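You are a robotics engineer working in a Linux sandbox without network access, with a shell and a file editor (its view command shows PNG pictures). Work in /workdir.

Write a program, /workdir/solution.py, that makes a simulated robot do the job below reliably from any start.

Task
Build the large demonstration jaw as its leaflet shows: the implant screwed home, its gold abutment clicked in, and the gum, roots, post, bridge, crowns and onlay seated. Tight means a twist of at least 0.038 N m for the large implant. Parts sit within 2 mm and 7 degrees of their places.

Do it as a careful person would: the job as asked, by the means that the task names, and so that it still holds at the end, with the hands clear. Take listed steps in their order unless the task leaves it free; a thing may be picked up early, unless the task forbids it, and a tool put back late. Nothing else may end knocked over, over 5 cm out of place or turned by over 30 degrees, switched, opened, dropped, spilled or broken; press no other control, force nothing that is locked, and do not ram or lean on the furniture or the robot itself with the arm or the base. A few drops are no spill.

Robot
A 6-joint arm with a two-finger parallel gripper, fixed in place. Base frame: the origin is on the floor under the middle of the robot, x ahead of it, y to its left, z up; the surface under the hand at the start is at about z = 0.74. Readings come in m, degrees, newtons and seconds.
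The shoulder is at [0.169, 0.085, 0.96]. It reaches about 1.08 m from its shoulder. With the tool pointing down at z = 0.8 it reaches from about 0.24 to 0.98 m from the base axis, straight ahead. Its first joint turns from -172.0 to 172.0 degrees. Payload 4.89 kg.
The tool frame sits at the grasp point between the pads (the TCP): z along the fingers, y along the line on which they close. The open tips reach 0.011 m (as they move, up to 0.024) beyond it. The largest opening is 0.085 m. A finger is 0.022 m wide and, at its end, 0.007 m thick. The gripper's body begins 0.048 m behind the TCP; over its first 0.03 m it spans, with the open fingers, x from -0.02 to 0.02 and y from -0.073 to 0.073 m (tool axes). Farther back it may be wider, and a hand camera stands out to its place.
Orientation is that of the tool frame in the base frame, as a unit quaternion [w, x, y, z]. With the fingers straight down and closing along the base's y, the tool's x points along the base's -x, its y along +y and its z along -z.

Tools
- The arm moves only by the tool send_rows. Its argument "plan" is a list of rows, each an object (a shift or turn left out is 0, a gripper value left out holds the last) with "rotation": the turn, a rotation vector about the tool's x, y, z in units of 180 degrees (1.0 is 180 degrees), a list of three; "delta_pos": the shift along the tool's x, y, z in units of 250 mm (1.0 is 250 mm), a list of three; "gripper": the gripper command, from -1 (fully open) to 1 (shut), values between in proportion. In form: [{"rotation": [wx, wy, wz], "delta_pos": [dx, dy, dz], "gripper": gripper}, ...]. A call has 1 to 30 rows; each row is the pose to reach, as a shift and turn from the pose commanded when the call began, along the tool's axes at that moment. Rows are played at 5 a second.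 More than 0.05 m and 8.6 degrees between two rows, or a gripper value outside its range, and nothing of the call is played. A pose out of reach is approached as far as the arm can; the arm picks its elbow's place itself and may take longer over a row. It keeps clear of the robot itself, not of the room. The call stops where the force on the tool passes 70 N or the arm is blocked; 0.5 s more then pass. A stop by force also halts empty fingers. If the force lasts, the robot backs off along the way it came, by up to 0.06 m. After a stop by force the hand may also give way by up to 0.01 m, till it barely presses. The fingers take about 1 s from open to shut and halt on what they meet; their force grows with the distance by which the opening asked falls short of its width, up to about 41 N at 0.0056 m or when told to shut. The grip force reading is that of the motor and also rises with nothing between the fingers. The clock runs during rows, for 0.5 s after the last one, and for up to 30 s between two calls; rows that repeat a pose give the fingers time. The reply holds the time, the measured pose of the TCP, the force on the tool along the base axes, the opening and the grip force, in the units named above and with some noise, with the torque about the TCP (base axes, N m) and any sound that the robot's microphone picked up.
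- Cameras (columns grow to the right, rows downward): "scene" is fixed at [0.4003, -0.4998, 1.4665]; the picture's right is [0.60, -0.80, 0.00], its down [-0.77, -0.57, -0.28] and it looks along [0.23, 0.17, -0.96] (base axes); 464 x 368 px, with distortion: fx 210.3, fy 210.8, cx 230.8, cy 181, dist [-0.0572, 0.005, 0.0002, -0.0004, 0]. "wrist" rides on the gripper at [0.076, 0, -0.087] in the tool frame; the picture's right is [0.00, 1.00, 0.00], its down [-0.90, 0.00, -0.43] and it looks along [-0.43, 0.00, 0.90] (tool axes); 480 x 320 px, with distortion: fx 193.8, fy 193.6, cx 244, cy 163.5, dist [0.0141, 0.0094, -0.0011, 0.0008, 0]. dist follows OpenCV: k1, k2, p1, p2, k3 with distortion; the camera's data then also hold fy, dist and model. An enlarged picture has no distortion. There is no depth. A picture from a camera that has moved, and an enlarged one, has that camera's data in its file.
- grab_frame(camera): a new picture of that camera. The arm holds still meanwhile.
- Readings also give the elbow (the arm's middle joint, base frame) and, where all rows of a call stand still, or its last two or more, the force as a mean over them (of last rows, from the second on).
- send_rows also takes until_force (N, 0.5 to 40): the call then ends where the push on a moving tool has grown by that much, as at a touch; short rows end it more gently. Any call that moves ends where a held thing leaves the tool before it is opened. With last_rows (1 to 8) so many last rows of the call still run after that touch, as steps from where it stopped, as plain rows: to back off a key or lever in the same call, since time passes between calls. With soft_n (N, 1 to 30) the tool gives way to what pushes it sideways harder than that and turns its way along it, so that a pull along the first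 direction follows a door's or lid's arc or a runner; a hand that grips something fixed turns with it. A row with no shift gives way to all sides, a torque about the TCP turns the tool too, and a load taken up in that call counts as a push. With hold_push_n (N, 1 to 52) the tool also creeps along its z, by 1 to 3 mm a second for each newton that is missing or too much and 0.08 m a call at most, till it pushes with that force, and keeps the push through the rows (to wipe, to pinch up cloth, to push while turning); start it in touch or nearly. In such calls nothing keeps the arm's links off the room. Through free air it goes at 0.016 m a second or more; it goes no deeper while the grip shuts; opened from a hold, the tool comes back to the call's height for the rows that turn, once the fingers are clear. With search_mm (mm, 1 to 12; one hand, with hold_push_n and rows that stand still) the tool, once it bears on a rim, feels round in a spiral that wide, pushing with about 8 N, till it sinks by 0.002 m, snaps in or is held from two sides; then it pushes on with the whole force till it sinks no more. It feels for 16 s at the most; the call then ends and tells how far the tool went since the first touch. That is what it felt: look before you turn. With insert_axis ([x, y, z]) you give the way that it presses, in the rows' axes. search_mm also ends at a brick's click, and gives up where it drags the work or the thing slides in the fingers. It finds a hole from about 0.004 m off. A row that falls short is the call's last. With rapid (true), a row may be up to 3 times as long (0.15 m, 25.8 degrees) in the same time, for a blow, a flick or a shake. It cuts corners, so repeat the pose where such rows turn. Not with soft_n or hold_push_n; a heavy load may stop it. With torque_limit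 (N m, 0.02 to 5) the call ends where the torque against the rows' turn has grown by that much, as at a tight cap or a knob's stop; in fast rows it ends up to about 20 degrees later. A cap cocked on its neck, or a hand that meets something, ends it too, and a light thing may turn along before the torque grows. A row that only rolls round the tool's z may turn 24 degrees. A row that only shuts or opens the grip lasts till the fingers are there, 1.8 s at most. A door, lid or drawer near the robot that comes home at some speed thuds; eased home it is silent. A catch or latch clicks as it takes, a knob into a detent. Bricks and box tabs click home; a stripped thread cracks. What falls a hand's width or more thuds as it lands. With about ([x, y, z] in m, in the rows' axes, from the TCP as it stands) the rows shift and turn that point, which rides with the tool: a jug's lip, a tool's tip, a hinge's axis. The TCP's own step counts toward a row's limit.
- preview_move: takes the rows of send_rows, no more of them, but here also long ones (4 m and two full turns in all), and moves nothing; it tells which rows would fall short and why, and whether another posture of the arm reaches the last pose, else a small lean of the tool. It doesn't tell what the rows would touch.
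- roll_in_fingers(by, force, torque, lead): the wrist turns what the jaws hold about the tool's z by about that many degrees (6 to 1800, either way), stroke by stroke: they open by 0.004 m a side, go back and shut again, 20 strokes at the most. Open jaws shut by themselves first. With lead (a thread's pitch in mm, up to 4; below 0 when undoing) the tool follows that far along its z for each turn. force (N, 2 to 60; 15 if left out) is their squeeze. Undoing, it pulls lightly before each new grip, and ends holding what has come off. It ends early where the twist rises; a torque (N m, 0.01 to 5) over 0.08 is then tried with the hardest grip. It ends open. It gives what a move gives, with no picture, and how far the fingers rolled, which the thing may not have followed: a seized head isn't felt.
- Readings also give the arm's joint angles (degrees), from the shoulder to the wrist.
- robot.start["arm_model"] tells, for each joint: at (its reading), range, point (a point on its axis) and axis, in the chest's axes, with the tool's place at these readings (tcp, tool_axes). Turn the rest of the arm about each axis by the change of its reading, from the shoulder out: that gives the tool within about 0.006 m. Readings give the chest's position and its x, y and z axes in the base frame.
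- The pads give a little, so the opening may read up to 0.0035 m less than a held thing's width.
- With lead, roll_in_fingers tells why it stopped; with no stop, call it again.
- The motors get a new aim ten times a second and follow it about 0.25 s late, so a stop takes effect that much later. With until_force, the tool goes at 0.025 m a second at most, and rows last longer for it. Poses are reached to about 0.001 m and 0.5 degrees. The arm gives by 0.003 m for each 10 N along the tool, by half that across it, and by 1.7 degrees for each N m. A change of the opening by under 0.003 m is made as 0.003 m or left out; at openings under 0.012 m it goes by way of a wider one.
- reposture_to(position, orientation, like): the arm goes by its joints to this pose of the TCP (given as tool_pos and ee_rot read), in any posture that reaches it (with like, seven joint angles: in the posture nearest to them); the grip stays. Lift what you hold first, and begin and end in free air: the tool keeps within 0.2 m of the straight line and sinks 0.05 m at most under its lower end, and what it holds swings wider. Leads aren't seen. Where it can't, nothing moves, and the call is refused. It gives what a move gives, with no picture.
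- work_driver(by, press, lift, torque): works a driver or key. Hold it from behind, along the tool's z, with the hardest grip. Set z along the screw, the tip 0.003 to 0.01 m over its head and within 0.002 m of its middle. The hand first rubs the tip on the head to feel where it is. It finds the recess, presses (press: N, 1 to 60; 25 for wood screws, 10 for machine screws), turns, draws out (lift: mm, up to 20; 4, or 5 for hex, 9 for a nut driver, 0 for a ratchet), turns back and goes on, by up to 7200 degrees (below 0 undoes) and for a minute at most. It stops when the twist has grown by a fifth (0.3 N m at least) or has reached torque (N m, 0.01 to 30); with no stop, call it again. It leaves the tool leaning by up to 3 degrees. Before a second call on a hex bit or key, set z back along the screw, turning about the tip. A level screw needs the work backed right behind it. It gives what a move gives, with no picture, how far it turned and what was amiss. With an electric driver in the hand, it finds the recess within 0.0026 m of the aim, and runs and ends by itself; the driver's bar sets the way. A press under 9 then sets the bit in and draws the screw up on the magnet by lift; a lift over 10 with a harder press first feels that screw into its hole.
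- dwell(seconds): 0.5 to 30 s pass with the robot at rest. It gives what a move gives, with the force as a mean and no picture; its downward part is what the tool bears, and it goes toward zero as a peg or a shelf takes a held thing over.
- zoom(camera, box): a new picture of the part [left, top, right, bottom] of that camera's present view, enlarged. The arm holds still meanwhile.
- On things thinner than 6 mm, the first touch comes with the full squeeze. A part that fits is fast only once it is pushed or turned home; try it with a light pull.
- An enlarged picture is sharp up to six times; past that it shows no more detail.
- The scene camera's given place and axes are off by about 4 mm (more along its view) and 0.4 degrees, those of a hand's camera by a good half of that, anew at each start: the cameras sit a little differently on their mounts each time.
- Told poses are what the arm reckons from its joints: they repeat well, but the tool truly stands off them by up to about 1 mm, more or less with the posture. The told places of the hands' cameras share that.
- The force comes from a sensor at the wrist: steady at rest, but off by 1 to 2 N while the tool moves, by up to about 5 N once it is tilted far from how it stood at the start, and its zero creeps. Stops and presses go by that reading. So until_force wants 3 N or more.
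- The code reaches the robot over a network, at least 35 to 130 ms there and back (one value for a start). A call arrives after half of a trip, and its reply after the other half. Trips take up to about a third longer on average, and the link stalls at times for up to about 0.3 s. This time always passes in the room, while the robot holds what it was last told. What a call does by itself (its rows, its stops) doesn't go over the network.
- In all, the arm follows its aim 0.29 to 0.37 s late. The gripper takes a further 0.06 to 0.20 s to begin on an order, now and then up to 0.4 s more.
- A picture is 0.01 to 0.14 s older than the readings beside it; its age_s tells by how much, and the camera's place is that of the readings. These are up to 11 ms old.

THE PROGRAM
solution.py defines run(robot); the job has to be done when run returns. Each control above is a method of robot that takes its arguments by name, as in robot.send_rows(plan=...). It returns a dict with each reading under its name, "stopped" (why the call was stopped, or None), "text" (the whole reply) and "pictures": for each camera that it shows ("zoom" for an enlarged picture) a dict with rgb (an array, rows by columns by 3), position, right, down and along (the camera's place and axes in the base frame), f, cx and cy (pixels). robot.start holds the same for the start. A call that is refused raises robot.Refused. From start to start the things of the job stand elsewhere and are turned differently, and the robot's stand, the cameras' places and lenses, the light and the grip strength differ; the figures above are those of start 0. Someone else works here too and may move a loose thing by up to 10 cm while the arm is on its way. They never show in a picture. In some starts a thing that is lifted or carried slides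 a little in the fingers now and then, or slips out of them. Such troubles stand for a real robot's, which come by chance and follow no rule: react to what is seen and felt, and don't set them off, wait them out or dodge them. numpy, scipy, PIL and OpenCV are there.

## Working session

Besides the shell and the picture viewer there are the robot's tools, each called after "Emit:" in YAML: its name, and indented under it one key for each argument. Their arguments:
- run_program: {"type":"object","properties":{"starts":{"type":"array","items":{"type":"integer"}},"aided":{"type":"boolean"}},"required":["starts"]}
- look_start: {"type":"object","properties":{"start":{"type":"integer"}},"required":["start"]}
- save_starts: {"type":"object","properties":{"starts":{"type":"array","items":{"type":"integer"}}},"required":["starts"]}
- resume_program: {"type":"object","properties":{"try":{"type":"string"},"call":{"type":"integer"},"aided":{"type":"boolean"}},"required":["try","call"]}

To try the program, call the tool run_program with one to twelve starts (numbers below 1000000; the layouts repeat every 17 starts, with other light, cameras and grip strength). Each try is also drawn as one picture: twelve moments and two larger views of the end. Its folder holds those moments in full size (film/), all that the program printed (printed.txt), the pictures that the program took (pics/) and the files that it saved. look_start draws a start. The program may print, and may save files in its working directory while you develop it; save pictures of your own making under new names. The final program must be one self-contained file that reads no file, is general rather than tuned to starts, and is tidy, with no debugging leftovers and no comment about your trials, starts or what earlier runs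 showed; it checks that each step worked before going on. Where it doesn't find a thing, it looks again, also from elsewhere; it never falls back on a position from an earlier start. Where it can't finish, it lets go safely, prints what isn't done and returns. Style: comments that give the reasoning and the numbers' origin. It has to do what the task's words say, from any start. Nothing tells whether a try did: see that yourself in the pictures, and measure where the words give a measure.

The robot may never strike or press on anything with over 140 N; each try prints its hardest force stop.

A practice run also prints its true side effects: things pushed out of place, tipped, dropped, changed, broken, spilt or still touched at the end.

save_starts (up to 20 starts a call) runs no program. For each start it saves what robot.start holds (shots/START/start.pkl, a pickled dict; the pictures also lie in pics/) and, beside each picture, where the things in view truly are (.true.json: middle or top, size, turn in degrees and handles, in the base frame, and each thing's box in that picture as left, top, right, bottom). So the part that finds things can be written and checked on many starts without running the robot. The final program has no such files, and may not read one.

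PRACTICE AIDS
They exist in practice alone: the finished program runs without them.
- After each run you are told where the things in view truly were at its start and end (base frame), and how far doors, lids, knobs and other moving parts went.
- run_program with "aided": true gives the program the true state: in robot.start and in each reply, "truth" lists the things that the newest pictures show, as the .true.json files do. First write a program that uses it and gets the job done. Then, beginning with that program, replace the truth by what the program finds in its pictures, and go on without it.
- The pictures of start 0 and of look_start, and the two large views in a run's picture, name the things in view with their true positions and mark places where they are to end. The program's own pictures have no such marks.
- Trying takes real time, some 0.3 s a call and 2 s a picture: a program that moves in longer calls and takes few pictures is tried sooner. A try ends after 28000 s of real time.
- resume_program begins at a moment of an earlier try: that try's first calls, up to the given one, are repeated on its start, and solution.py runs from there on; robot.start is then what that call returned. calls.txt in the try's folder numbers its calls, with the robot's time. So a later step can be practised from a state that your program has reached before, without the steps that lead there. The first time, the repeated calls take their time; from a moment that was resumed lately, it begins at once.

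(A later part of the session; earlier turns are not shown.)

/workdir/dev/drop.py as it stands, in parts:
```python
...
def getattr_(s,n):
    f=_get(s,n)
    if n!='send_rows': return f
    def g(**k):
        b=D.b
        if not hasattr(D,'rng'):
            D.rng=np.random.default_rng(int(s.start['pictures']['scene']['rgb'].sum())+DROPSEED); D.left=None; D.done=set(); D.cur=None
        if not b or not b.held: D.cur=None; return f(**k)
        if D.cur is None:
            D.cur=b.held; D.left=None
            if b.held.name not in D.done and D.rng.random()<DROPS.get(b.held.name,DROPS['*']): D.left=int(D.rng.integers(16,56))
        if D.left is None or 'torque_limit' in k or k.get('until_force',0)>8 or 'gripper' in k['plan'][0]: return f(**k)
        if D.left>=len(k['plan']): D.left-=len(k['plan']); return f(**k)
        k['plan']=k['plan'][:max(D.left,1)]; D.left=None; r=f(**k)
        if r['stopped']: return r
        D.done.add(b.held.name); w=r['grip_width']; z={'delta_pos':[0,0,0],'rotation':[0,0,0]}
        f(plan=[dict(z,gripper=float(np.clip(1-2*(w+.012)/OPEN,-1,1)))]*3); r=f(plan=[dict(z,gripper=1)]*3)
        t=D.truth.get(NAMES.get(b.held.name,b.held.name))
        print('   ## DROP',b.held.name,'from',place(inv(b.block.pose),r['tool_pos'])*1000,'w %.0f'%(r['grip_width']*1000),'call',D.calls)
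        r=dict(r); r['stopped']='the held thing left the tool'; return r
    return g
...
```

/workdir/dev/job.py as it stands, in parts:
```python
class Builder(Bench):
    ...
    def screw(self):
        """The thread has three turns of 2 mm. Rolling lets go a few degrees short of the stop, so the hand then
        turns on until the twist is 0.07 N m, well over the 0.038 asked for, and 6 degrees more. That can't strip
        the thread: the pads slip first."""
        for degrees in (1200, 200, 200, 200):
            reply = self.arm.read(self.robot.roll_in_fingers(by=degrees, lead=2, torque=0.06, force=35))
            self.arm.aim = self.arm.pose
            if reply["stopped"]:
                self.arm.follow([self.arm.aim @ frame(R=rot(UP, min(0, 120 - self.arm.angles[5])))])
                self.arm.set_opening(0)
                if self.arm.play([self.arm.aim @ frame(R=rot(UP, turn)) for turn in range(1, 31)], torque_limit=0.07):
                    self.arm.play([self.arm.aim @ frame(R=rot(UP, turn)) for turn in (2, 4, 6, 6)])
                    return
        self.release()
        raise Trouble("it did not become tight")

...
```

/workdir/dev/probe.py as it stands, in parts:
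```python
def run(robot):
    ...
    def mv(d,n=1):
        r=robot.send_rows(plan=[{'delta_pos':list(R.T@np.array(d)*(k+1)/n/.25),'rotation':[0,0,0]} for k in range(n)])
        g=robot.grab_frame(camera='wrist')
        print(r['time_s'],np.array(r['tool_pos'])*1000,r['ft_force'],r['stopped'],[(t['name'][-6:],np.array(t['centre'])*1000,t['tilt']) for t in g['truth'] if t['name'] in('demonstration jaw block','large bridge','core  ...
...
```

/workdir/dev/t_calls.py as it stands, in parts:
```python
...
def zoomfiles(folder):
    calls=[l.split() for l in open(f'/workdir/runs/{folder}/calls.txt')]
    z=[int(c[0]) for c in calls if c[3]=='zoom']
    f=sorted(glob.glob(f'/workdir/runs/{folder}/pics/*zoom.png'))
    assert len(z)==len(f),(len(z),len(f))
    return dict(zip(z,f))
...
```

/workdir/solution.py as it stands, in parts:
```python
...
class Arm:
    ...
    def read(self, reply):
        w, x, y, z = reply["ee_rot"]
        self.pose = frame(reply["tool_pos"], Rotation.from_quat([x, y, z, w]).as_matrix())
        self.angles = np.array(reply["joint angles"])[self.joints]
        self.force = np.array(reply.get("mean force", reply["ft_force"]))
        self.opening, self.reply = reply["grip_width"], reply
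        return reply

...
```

View /workdir/dev/ends061.png

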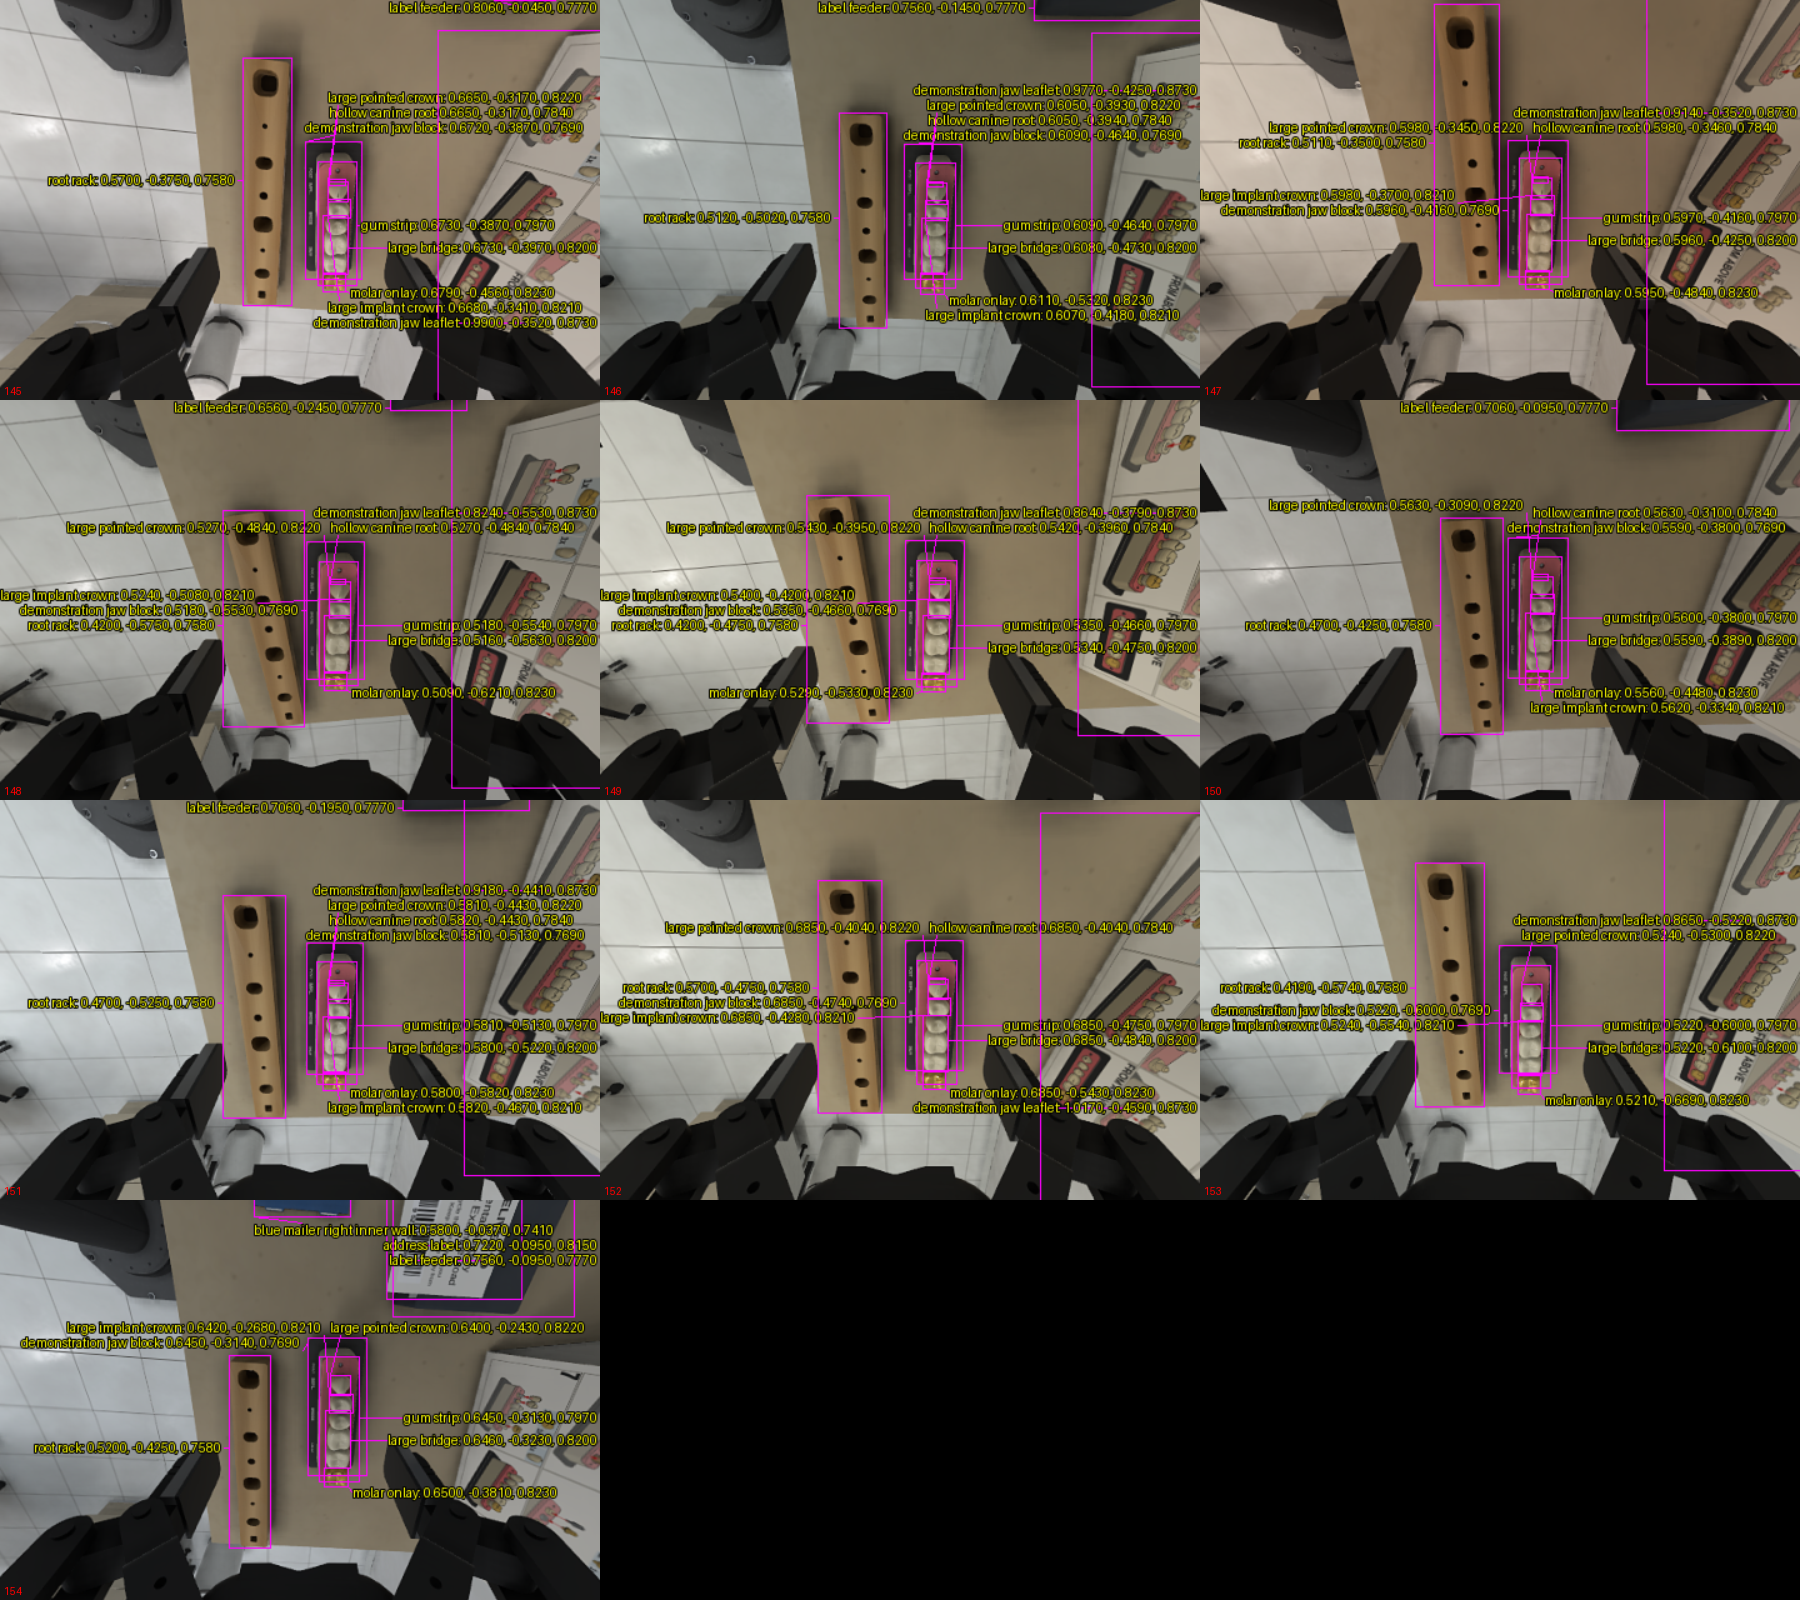

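```bash
cd /workdir; python - <<'E'
import numpy as np
# true end values copied from the run's reply: block, gum, onlay, bridge, pointed crown, implant crown
T={145:[(.672,-.387,.769,-84),(.673,-.387,.797,-84),(.679,-.456,.823,-86),(.673,-.397,.82,-83),(.665,-.317,.822,-84),(.668,-.341,.821,-85)],
146:[(.609,-.464,.769,-88),(.609,-.464,.797,-88),(.611,-.532,.823,-89),(.608,-.473,.82,-87),(.605,-.393,.822,-86),(.607,-.418,.821,-88)],
147:[(.596,-.416,.769,-91),(.597,-.416,.797,-91),(.595,-.484,.823,-93),(.596,-.425,.82,-91),(.598,-.345,.822,-91),(.598,-.37,.821,-91)],
148:[(.518,-.553,.769,-97),(.518,-.554,.797,-97),(.509,-.621,.823,-99),(.516,-.563,.82,-97),(.527,-.484,.822,-96),(.524,-.508,.821,-98)],
149:[(.535,-.466,.769,-96),(.535,-.466,.797,-95),(.529,-.533,.823,-97),(.534,-.475,.82,-95),(.543,-.395,.822,-95),(.54,-.42,.821,-95)],
150:[(.559,-.38,.769,-93),(.56,-.38,.797,-93),(.556,-.448,.823,-94),(.559,-.389,.82,-93),(.563,-.309,.822,-92),(.562,-.334,.821,-93)],
151:[(.581,-.513,.769,-91),(.581,-.513,.797,-91),(.58,-.582,.823,-93),(.58,-.522,.82,-91),(.581,-.443,.822,-91),(.582,-.467,.821,-91)],
152:[(.685,-.474,.769,-90),(.685,-.475,.797,-90),(.685,-.543,.823,-92),(.685,-.484,.82,-89),(.685,-.404,.822,-90),(.685,-.428,.821,-90)],
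153:[(.522,-.6,.769,-92),(.522,-.6,.797,-92),(.521,-.669,.823,-93),(.522,-.61,.82,-90),(.524,-.53,.822,-91),(.524,-.554,.821,-92)],
154:[(.645,-.314,.769,-86),(.645,-.313,.797,-86),(.65,-.381,.823,-87),(.646,-.323,.82,-86),(.64,-.243,.822,-86),(.642,-.268,.821,-86)]}
E=[(0,.797),(.0685,.823),(.009,.820),(-.070,.822),(-.046,.821)]
for k,(b,*P) in T.items():
    a=np.radians(b[3]); out=[]
    for p,(x,z) in zip(P,E):
        d=np.array([p[0]-b[0]-x*np.cos(a),p[1]-b[1]-x*np.sin(a),p[2]-z]); out.append('%.1fmm/%d°'%(np.linalg.norm(d)*1e3,p[3]-b[3]))
    print(k,*out)
E
cat dev/t_calls.py; for k in 145 152 146 150 154 147; do echo $k; ls runs/061_start$k/pics | wc -l; awk '{print $4}' runs/061_start$k/calls.txt | tr '\n' ' ' | sed 's/send_rows/m/g; s/zoom/z/g; s/roll_in_fingers/R/g; s/grab_frame/G/g; s/ //g' | fold -w 100; echo; done
```

```text
145 1.0mm/0° 0.9mm/-2° 1.1mm/1° 0.5mm/0° 0.8mm/-1°
146 0.0mm/0° 0.6mm/-1° 1.3mm/1° 1.9mm/2° 0.4mm/0°
147 1.0mm/0° 0.5mm/-2° 0.2mm/0° 1.3mm/0° 1.2mm/0°
148 1.0mm/0° 0.7mm/-2° 1.4mm/0° 0.7mm/1° 0.8mm/-1°
149 0.0mm/1° 1.6mm/-1° 0.1mm/1° 1.5mm/1° 0.3mm/1°
150 1.0mm/0° 0.7mm/-1° 0.5mm/0° 1.1mm/1° 0.6mm/0°
151 0.0mm/0° 0.5mm/-2° 0.8mm/0° 1.2mm/0° 0.2mm/0°
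152 1.0mm/0° 0.5mm/-2° 1.0mm/1° 0.0mm/0° 0.0mm/0°
153 0.0mm/0° 1.5mm/-1° 1.1mm/2° 0.4mm/1° 0.4mm/0°
154 1.0mm/0° 1.4mm/-1° 0.4mm/0° 1.2mm/0° 0.2mm/0°
import sys,glob,cv2,numpy as np
def zoomfiles(folder):
    calls=[l.split() for l in open(f'/workdir/runs/{folder}/calls.txt')]
    z=[int(c[0]) for c in calls if c[3]=='zoom']
    f=sorted(glob.glob(f'/workdir/runs/{folder}/pics/*zoom.png'))
    assert len(z)==len(f),(len(z),len(f))
    return dict(zip(z,f))
if __name__=='__main__':
    Z=zoomfiles(sys.argv[1]); ims=[]
    for c in map(int,sys.argv[2:]):
        im=np.uint8(np.clip(cv2.imread(Z[c])*1.4,0,255)); im=cv2.resize(im,(400,267)); cv2.putText(im,str(c),(5,20),0,.7,(0,255,255),2); ims.append(im)
    while len(ims)%4: ims.append(ims[0]*0)
    cv2.imwrite('/workdir/dev/sheet.png',np.vstack([np.hstack(ims[i:i+4]) for i in range(0,len(ims),4)]))
145
404
zzmzzmzzmzzmzzmzzmzzmzzmzzmzzmzzmzzmzzmzmzmzmzmmmmmzmzmzmzmmzmmmmmmzzmmzmmmzmzmzmzmmmmmmzzmmmzRRmmmm
mmmzmzmzmzmzmzmmzmmmmmmzmzmmzmmmzmzmzmzmzmzmzmmmmmmzzmmzmmmzmzmzmzmzmzmzmmmmmmzzmmzmmmzmzmzmmzmzmzmm
zmmmmmmzzmmzmmmzmzmzmzmzmzmmzmmmmmmzzmmzmmmzmzmzmzmzmzmmzmmmmmmzzmmzmmmzmzmzmzmzmzmmzmmmmmmzzmmzmmmm
mmzmzmzmzmzmzmmzmmmmmmmzzmzzmzzmzzmzzmzzmzzmzzmzzmzzmzzmzzmzmzmzmmzmmmmmmzzmmzmmmzmzmzmzmzmzmmzmmmmm
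mzmmmmmmzmzmzmmzmmmmmmzzmmzmmmzmzmzmzmzmzmmzmmmmmmzzmmzmmmzmzmzmzmzmzmmzmmmmmmzzmmzmmmzmzmzmzmzmzmzm
zmzmzmzmzmm
152
438
zzmzzmzzmzzmzzmzzmzzmzzmzzmzzmzzmzzmzzmzmzmzmzmmmmmzmzmzmzmmzmmmmmmzmmmmmzmzmzmmzmmmmmmzzmmzmmmzmzmz
mzmmmmmmzzmmmzRRmmmmmmmzmzmzmzmzmzmmzmmmmmmzmzmmzmmmzmzmzmzmzmzmmzmmmmmmzzmmzmmmzmzmzmzmzmzmzmmmmmmz
zmmzmmmzmzmzmzmzmzmmzmmmmmmzzmmzmmmzmzmzmzmzmzmmzmmmmmmzzmmzmmmmzmzmzmmzmmmmmmzzmmzmmmzmzmzmzmzmzmmz
mmmmmmzzmmzmmmzmzmzmzmzmzmmzmmmmmmzzmmzmmmmmmmmmmzmzmzmzmzmzmmzmmmmmmmzzmzzmzzmzzmzzmzzmzzmzzmzzmzzm
zzmzzmzmzmzmmzmmmmmmzmmmmmmzmzmzmmzmmmmmmzzmmzmmmzmzmzmzmzmzmmzmmmmmmzmmmmmmzmzmzmmzmmmmmmzzmmzmmmzm
zmzmzmzmzmmzmmmmmmzzmmzmmmzmzmzmzmzmzmmzmmmmmmzzmmzmmmzmzmzmzmzmzmzmzmzmzmzmzmm
146
414
zzmzzmzzmzzmzzmzzmzzmzzmzzmzzmzzmzzmzzmzmzmzmzmmmmmzmzmzmzmmzmmmmmmzmmmmmzmzmzmmzmmmmmmzzmmzmmmzmzmz
mzmmmmmmzzmmmzRRmmmmmmmzmzmzmzmzmzmmzmmmmmmzmzmmzmmmzmzmzmzmzmzmmzmmmmmmzzmmzmmmzmzmzmzmzmzmmzmmmmmm
mzzmmzmmmzmzmzmzmzmzmmzmmmmmmzzmmzmmmzmzmzmzmzmzmmzmmmmmmzzmmzmmmzmzmzmzmzmzmmzmmmmmmzzmmzmmmzmzmzmz
mzmzmmzmmmmmmzzmmzmmmmmmmmmzmzmzmzmzmzmmzmmzzmzzmzzmzzmzzmzzmzzmzzmzzmzzmzzmzzmzmzmzmmzmmmmmmzzmmmzm
mmzmzmzmzmzmzmmzmmmmmmzzmmzmmmzmzmzmzmzmzmmzmmmmmmmzmmmmmmzmzmzmmzmmmmmmzzmmzmmmzmzmzmzmzmzmmzmmmmmm
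zzmmzmmmzmzmzmzmzmzmzmzmzmzmzmzmm
150
502
zzmzzmzzmzzmzzmzzmzzmzzmzzmzzmzzmzzmzzmzzmzzmzzmzzmzzmzzmzzmzzmzzmzzmzzmzzmzmzmzmzmmmmmmzmzmzmzmmzmm
mmmmzzmmmzmmmzmzmzmzmmmmmmzzmmmzRRmmmmmmmzmzmzmzmzmzmmzmmmmmmzmzmmzmmmzmzmzmzmzmzmmzmmmmmmzzmmzmmmzm
zmzmzmzmzmmzmmmmmmzzmmzmmmzmzmzmzmzmzmmzmmmmmmzzmmzmmmzmzmzmzmzmzmmzmmmmmmzzmmzmmmzmzmzmzmzmzmmzmmmm
mmzzmmzmmmzmzmzmzmzmzmmzmmmmmmzzmmzmmmmmzmzmzmzmzmzmzmmmmmmmzmmmmmmmzmzmzmmzmmmmmmzzmmzmmmzmzmzmzmzm
zmmzmmmmmmmmzzmzzmzzmzzmzzmzzmzzmzzmzzmzzmzzmzzmzmzmzmmzmmmmmmzmmmmmmzmzmzmmzmmmmmmmzmmmmmmzmzmzmmmz
mmmmmmmzmmmmmmzmzmzmmzmmmmmmzmmmmmmzmzmzmmzmmmmmmzmmmmmmmzmzmzmmzmmmmmmzzmmzmmmzmzmzmzmzmzmmzmmmmmmz
zmmzmmmzmzmzmzmzmzmmzmmmmmmzzmmzmmmzmzmzmzmzmzmzmzmzmzmzmzmm
154
410
zzmzzmzzmzzmzzmzzmzzmzzmzzmzzmzzmzzmzzmzmzmzmzmmmmmzzzmmzzmzzmzzmzzmzzmzzmzzmzzmzzmzzmzzmzzmzmzmzmzm
mmmmzmzmzmzmmzmmmmmmzzmmzmmmzmzmzmzmmmmmmzzmmmzRRmmmmmmmzmzmzmzmzmzmmzmmmmmmzmmmmmzmzmzmmzmmmmmmzmzm
mmzmmmzmzmzmzmzmzmmzmmmmmmzzmmzmmmzmzmzmzmzmzmzmmmmmmzzmmzmmmzmzmzmzmzmzmmzmmmmmmzzmmzmmmzmzmzmzmzmz
mmmzmmmmmmzzmmzmmmzmzmzmzmzmzmmzmmmmmmzzmmzmmmzmzmzmzmzmzmmzmmmmmmzzmmmzmmmmmzmzmzmzmzmzmmzmmmmmmzzm
mzmmmzmzmzmzmzmzmmzmmmmmmzzmmzmmmzmzmzmzmzmzmmzmmmmmmzzmmzmmmzmzmzmzmzmzmmzmmmmmmzzmmzmmmzmzmzmzmzmz
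mzmzmzmzmzmzmm
147
426
zzmzzmzzmzzmzzmzzmzzmzzmzzmzzmzzmzzmzzmzzmzzmzzmzzmzzmzzmzzmzzmzzmzzmzzmzzmzmzmzmzmmmmmzmmzmzmzmmzmm
mmmmzzmmzmmmzmzmzmzmmmmmmzzmmmzRRmmmmmmmzmzmzmzmzmzmzmzmzmmmzmmmmmmmzmmmmmzmzmzmmzmmmmmmzmzmmzmmmzmz
mzmzmzmzmmzmmmmmmmzzmmzmmmzmzmzmmzmmmmmmzzmmzmmmzmzmzmzmzmzmmzmmmmmmzzmmzmmmzmzmzmzmzmzmmzmmmmmmzzmm
zmmmzmzmzmzmzmzmmzmmmmmmzzmmzmmmzmzmzmzmzmzmmzmmmmmmzzmmzmmmzmzmzmzmzmzmmzmmmmmmzzmmzmmmmzmzmzmzmzmz
mmzmmmmmmzzmmzmmmzmzmzmzmzmzmmzmmmmmmzmmmmmmzmzmzmmzmmmmmmzzmmzmmmzmzmzmzmzmzmmzmmmmmmzzmmzmmmzmzmzm
zmzmzmmzmmmmmmzzmmzmmmzmzmzmzmzmzmzmzmzmzmzmzmm
```

```bash
cd /workdir/dev; python - <<'E'
import cv2,numpy as np
from t_calls import zoomfiles
rows=[]
for k,lo,hi,after in ((145,305,319,(350,352,354,357)),(152,349,364,(400,402,404,407)),(146,326,342,(378,380,382,385))):
    Z=zoomfiles(f'061_start{k}'); cs=[c for c in sorted(Z) if lo<=c<=hi]
    print(k,[c for c in sorted(Z) if lo-8<=c<=hi+50])
E
```

```text
145 [303, 305, 307, 309, 311, 313, 316, 324, 325, 327, 328, 330, 331, 333, 334, 336, 337, 339, 340, 342, 343, 345, 346, 348, 349, 351, 352, 354, 355, 357, 358, 360, 362, 364, 367]
152 [350, 352, 354, 356, 358, 360, 363, 371, 372, 374, 375, 377, 378, 380, 381, 383, 384, 386, 387, 389, 390, 392, 393, 395, 396, 398, 399, 401, 402, 404, 405, 407, 409, 411, 414]
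146 [318, 328, 330, 332, 334, 336, 338, 341, 344, 345, 347, 348, 350, 351, 353, 354, 356, 357, 359, 360, 362, 363, 365, 366, 368, 369, 371, 372, 374, 375, 377, 378, 380, 382, 384, 387]
```

```bash
cd /workdir/dev; python - <<'E'
import cv2,numpy as np
from t_calls import zoomfiles
rows=[]
for k,cs in ((145,(309,311,313,316,360,367)),(152,(356,358,360,363,407,414)),(146,(334,336,338,341,380,387)),(150,(396,398,400,403,448,450))):
    Z=zoomfiles(f'061_start{k}'); ims=[]
    for c in cs:
        c=min(Z,key=lambda z:abs(z-c))
        im=np.uint8(np.clip(cv2.imread(Z[c])*1.3,0,255)); im=cv2.resize(im,(330,240)); cv2.putText(im,f'{k}:{c}',(5,20),0,.7,(0,255,255),2); ims.append(im)
    rows.append(np.hstack(ims))
cv2.imwrite('sheet.png',np.vstack(rows))
E
```

```text
(no output)
```

View /workdir/dev/sheet.png

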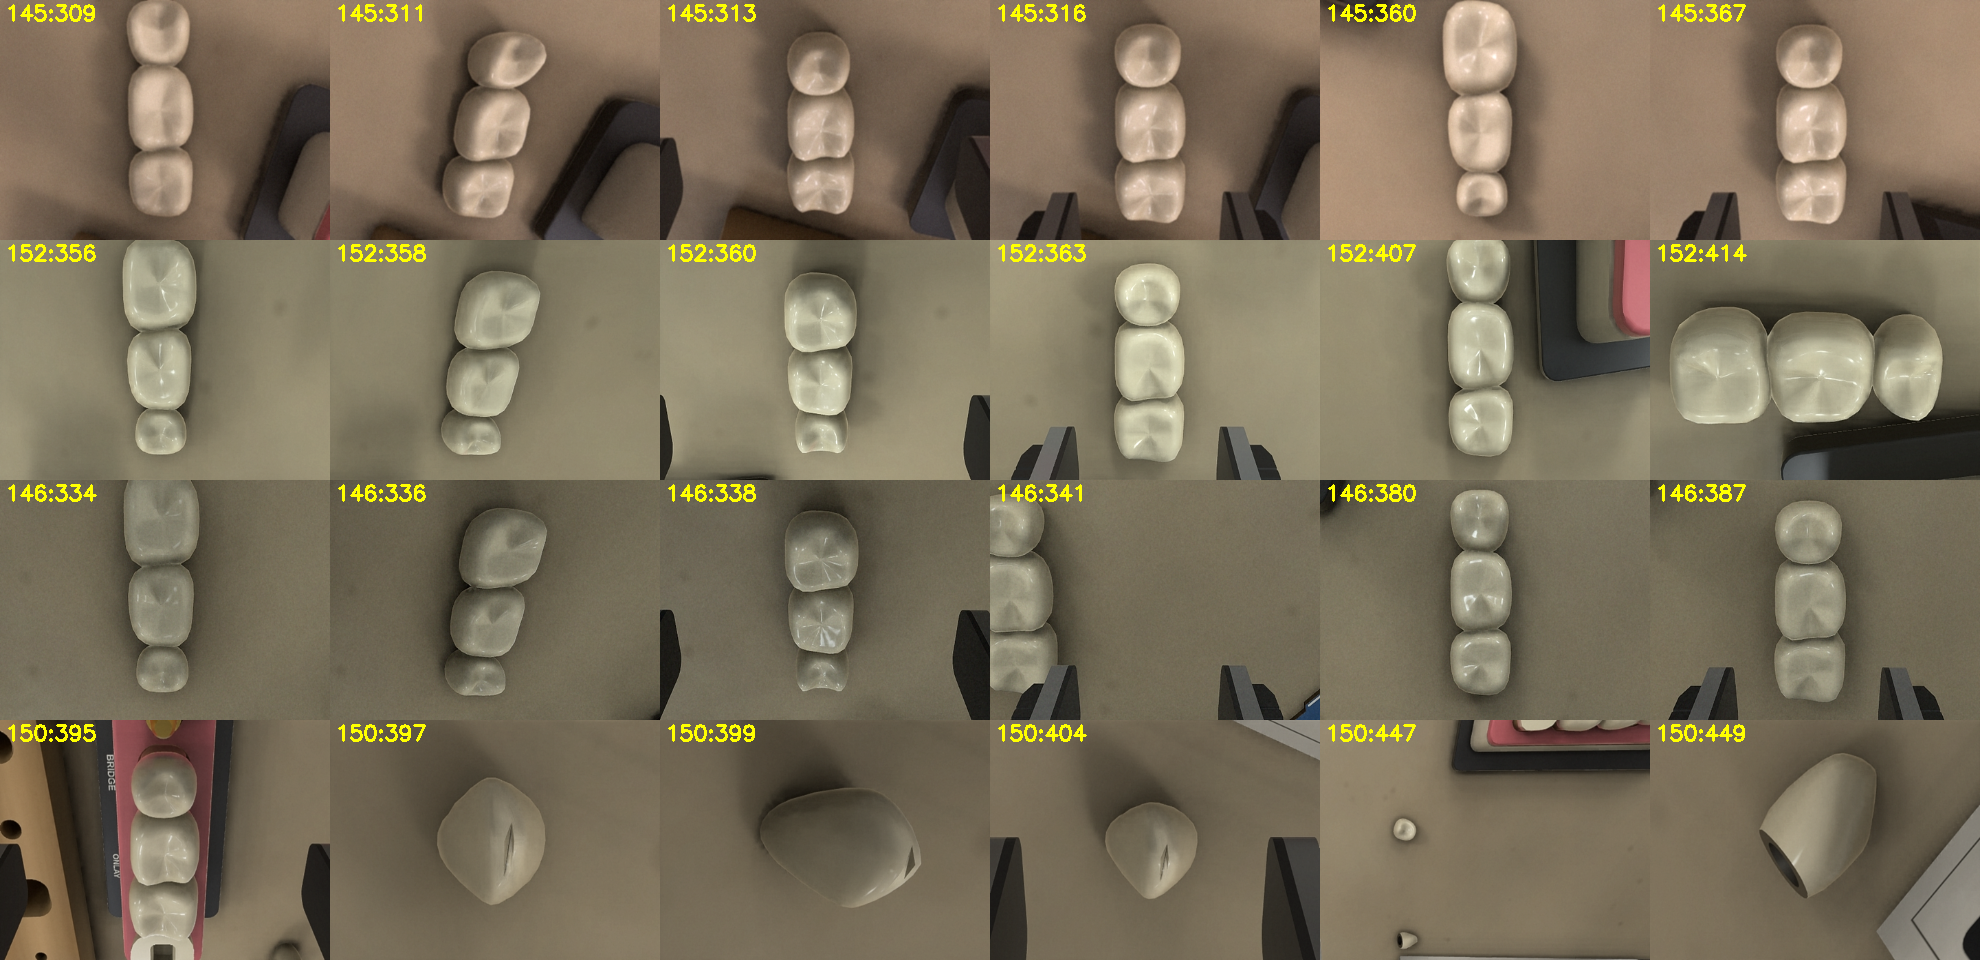

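```bash
cd /workdir; cmp solution.py runs/061_start154/solution.py && echo same-as-run; awk 'length>120' solution.py | wc -l; grep -n "^import\|^from" solution.py; grep -n -i "open(\|pickle\|imread\|imwrite\|np.load\|truth\|debug\|TODO\|trial\|earlier run\|start [0-9]\|\bruns\b" solution.py; grep -n "print(" solution.py; python - <<'E'
import ast,re
s=open('/workdir/solution.py').read(); t=ast.parse(s)
names=[n.name for n in ast.walk(t) if isinstance(n,(ast.FunctionDef,ast.ClassDef))]
for n in t.body:
    if isinstance(n,ast.Assign):
        names+=[x.id for tg in n.targets for x in ast.walk(tg) if isinstance(x,ast.Name)]
    if isinstance(n,(ast.Import,ast.ImportFrom)): names+=[a.asname or a.name for a in n.names]
print('unused:',[n for n in names if len(re.findall(r'\b'+re.escape(n)+r'\b',s))<2 and not n.startswith('__')])
E
sed -n 1,40p solution.py
```

```text
same-as-run
0
2:from collections import defaultdict
3:from copy import copy
4:from functools import cached_property, lru_cache
5:from itertools import chain, islice, product
6:from typing import NamedTuple
8:import cv2
9:import numpy as np
10:from scipy.spatial import ConvexHull, cKDTree
11:from scipy.spatial.distance import cdist
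12:from scipy.spatial.transform import Rotation
1732:                print(f"{part.name}: {trouble}")
1991:        print("The jaw is built.")
1993:        print(f"Stopped: {trouble}. Not done:", ", ".join(part.name for part in builder.parts if not part.seated))
1998:            print(f"The hand could not be drawn back: {trouble}")
unused: ['run', 'on_level']
"""Builds the large demonstration jaw as its leaflet shows."""
from collections import defaultdict
from copy import copy
from functools import cached_property, lru_cache
from itertools import chain, islice, product
from typing import NamedTuple

import cv2
import numpy as np
from scipy.spatial import ConvexHull, cKDTree
from scipy.spatial.distance import cdist
from scipy.spatial.transform import Rotation

MM = 0.001
EX, EY, UP = np.eye(3)


def rot(axis, degrees):
    axis = np.asarray(axis, float)
    return Rotation.from_rotvec(axis / np.linalg.norm(axis) * np.radians(degrees)).as_matrix()


def frame(p=(0, 0, 0), R=None):
    """A pose as a 4 x 4 matrix."""
    T = np.eye(4)
    T[:3, 3] = p
    if R is not None:
        T[:3, :3] = R
    return T


def place(T, points):
    return np.asarray(points) @ T[:3, :3].T + T[:3, 3]


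inv = np.linalg.inv


def turn_of(T):
    """The rotation vector of a pose or a rotation."""
```

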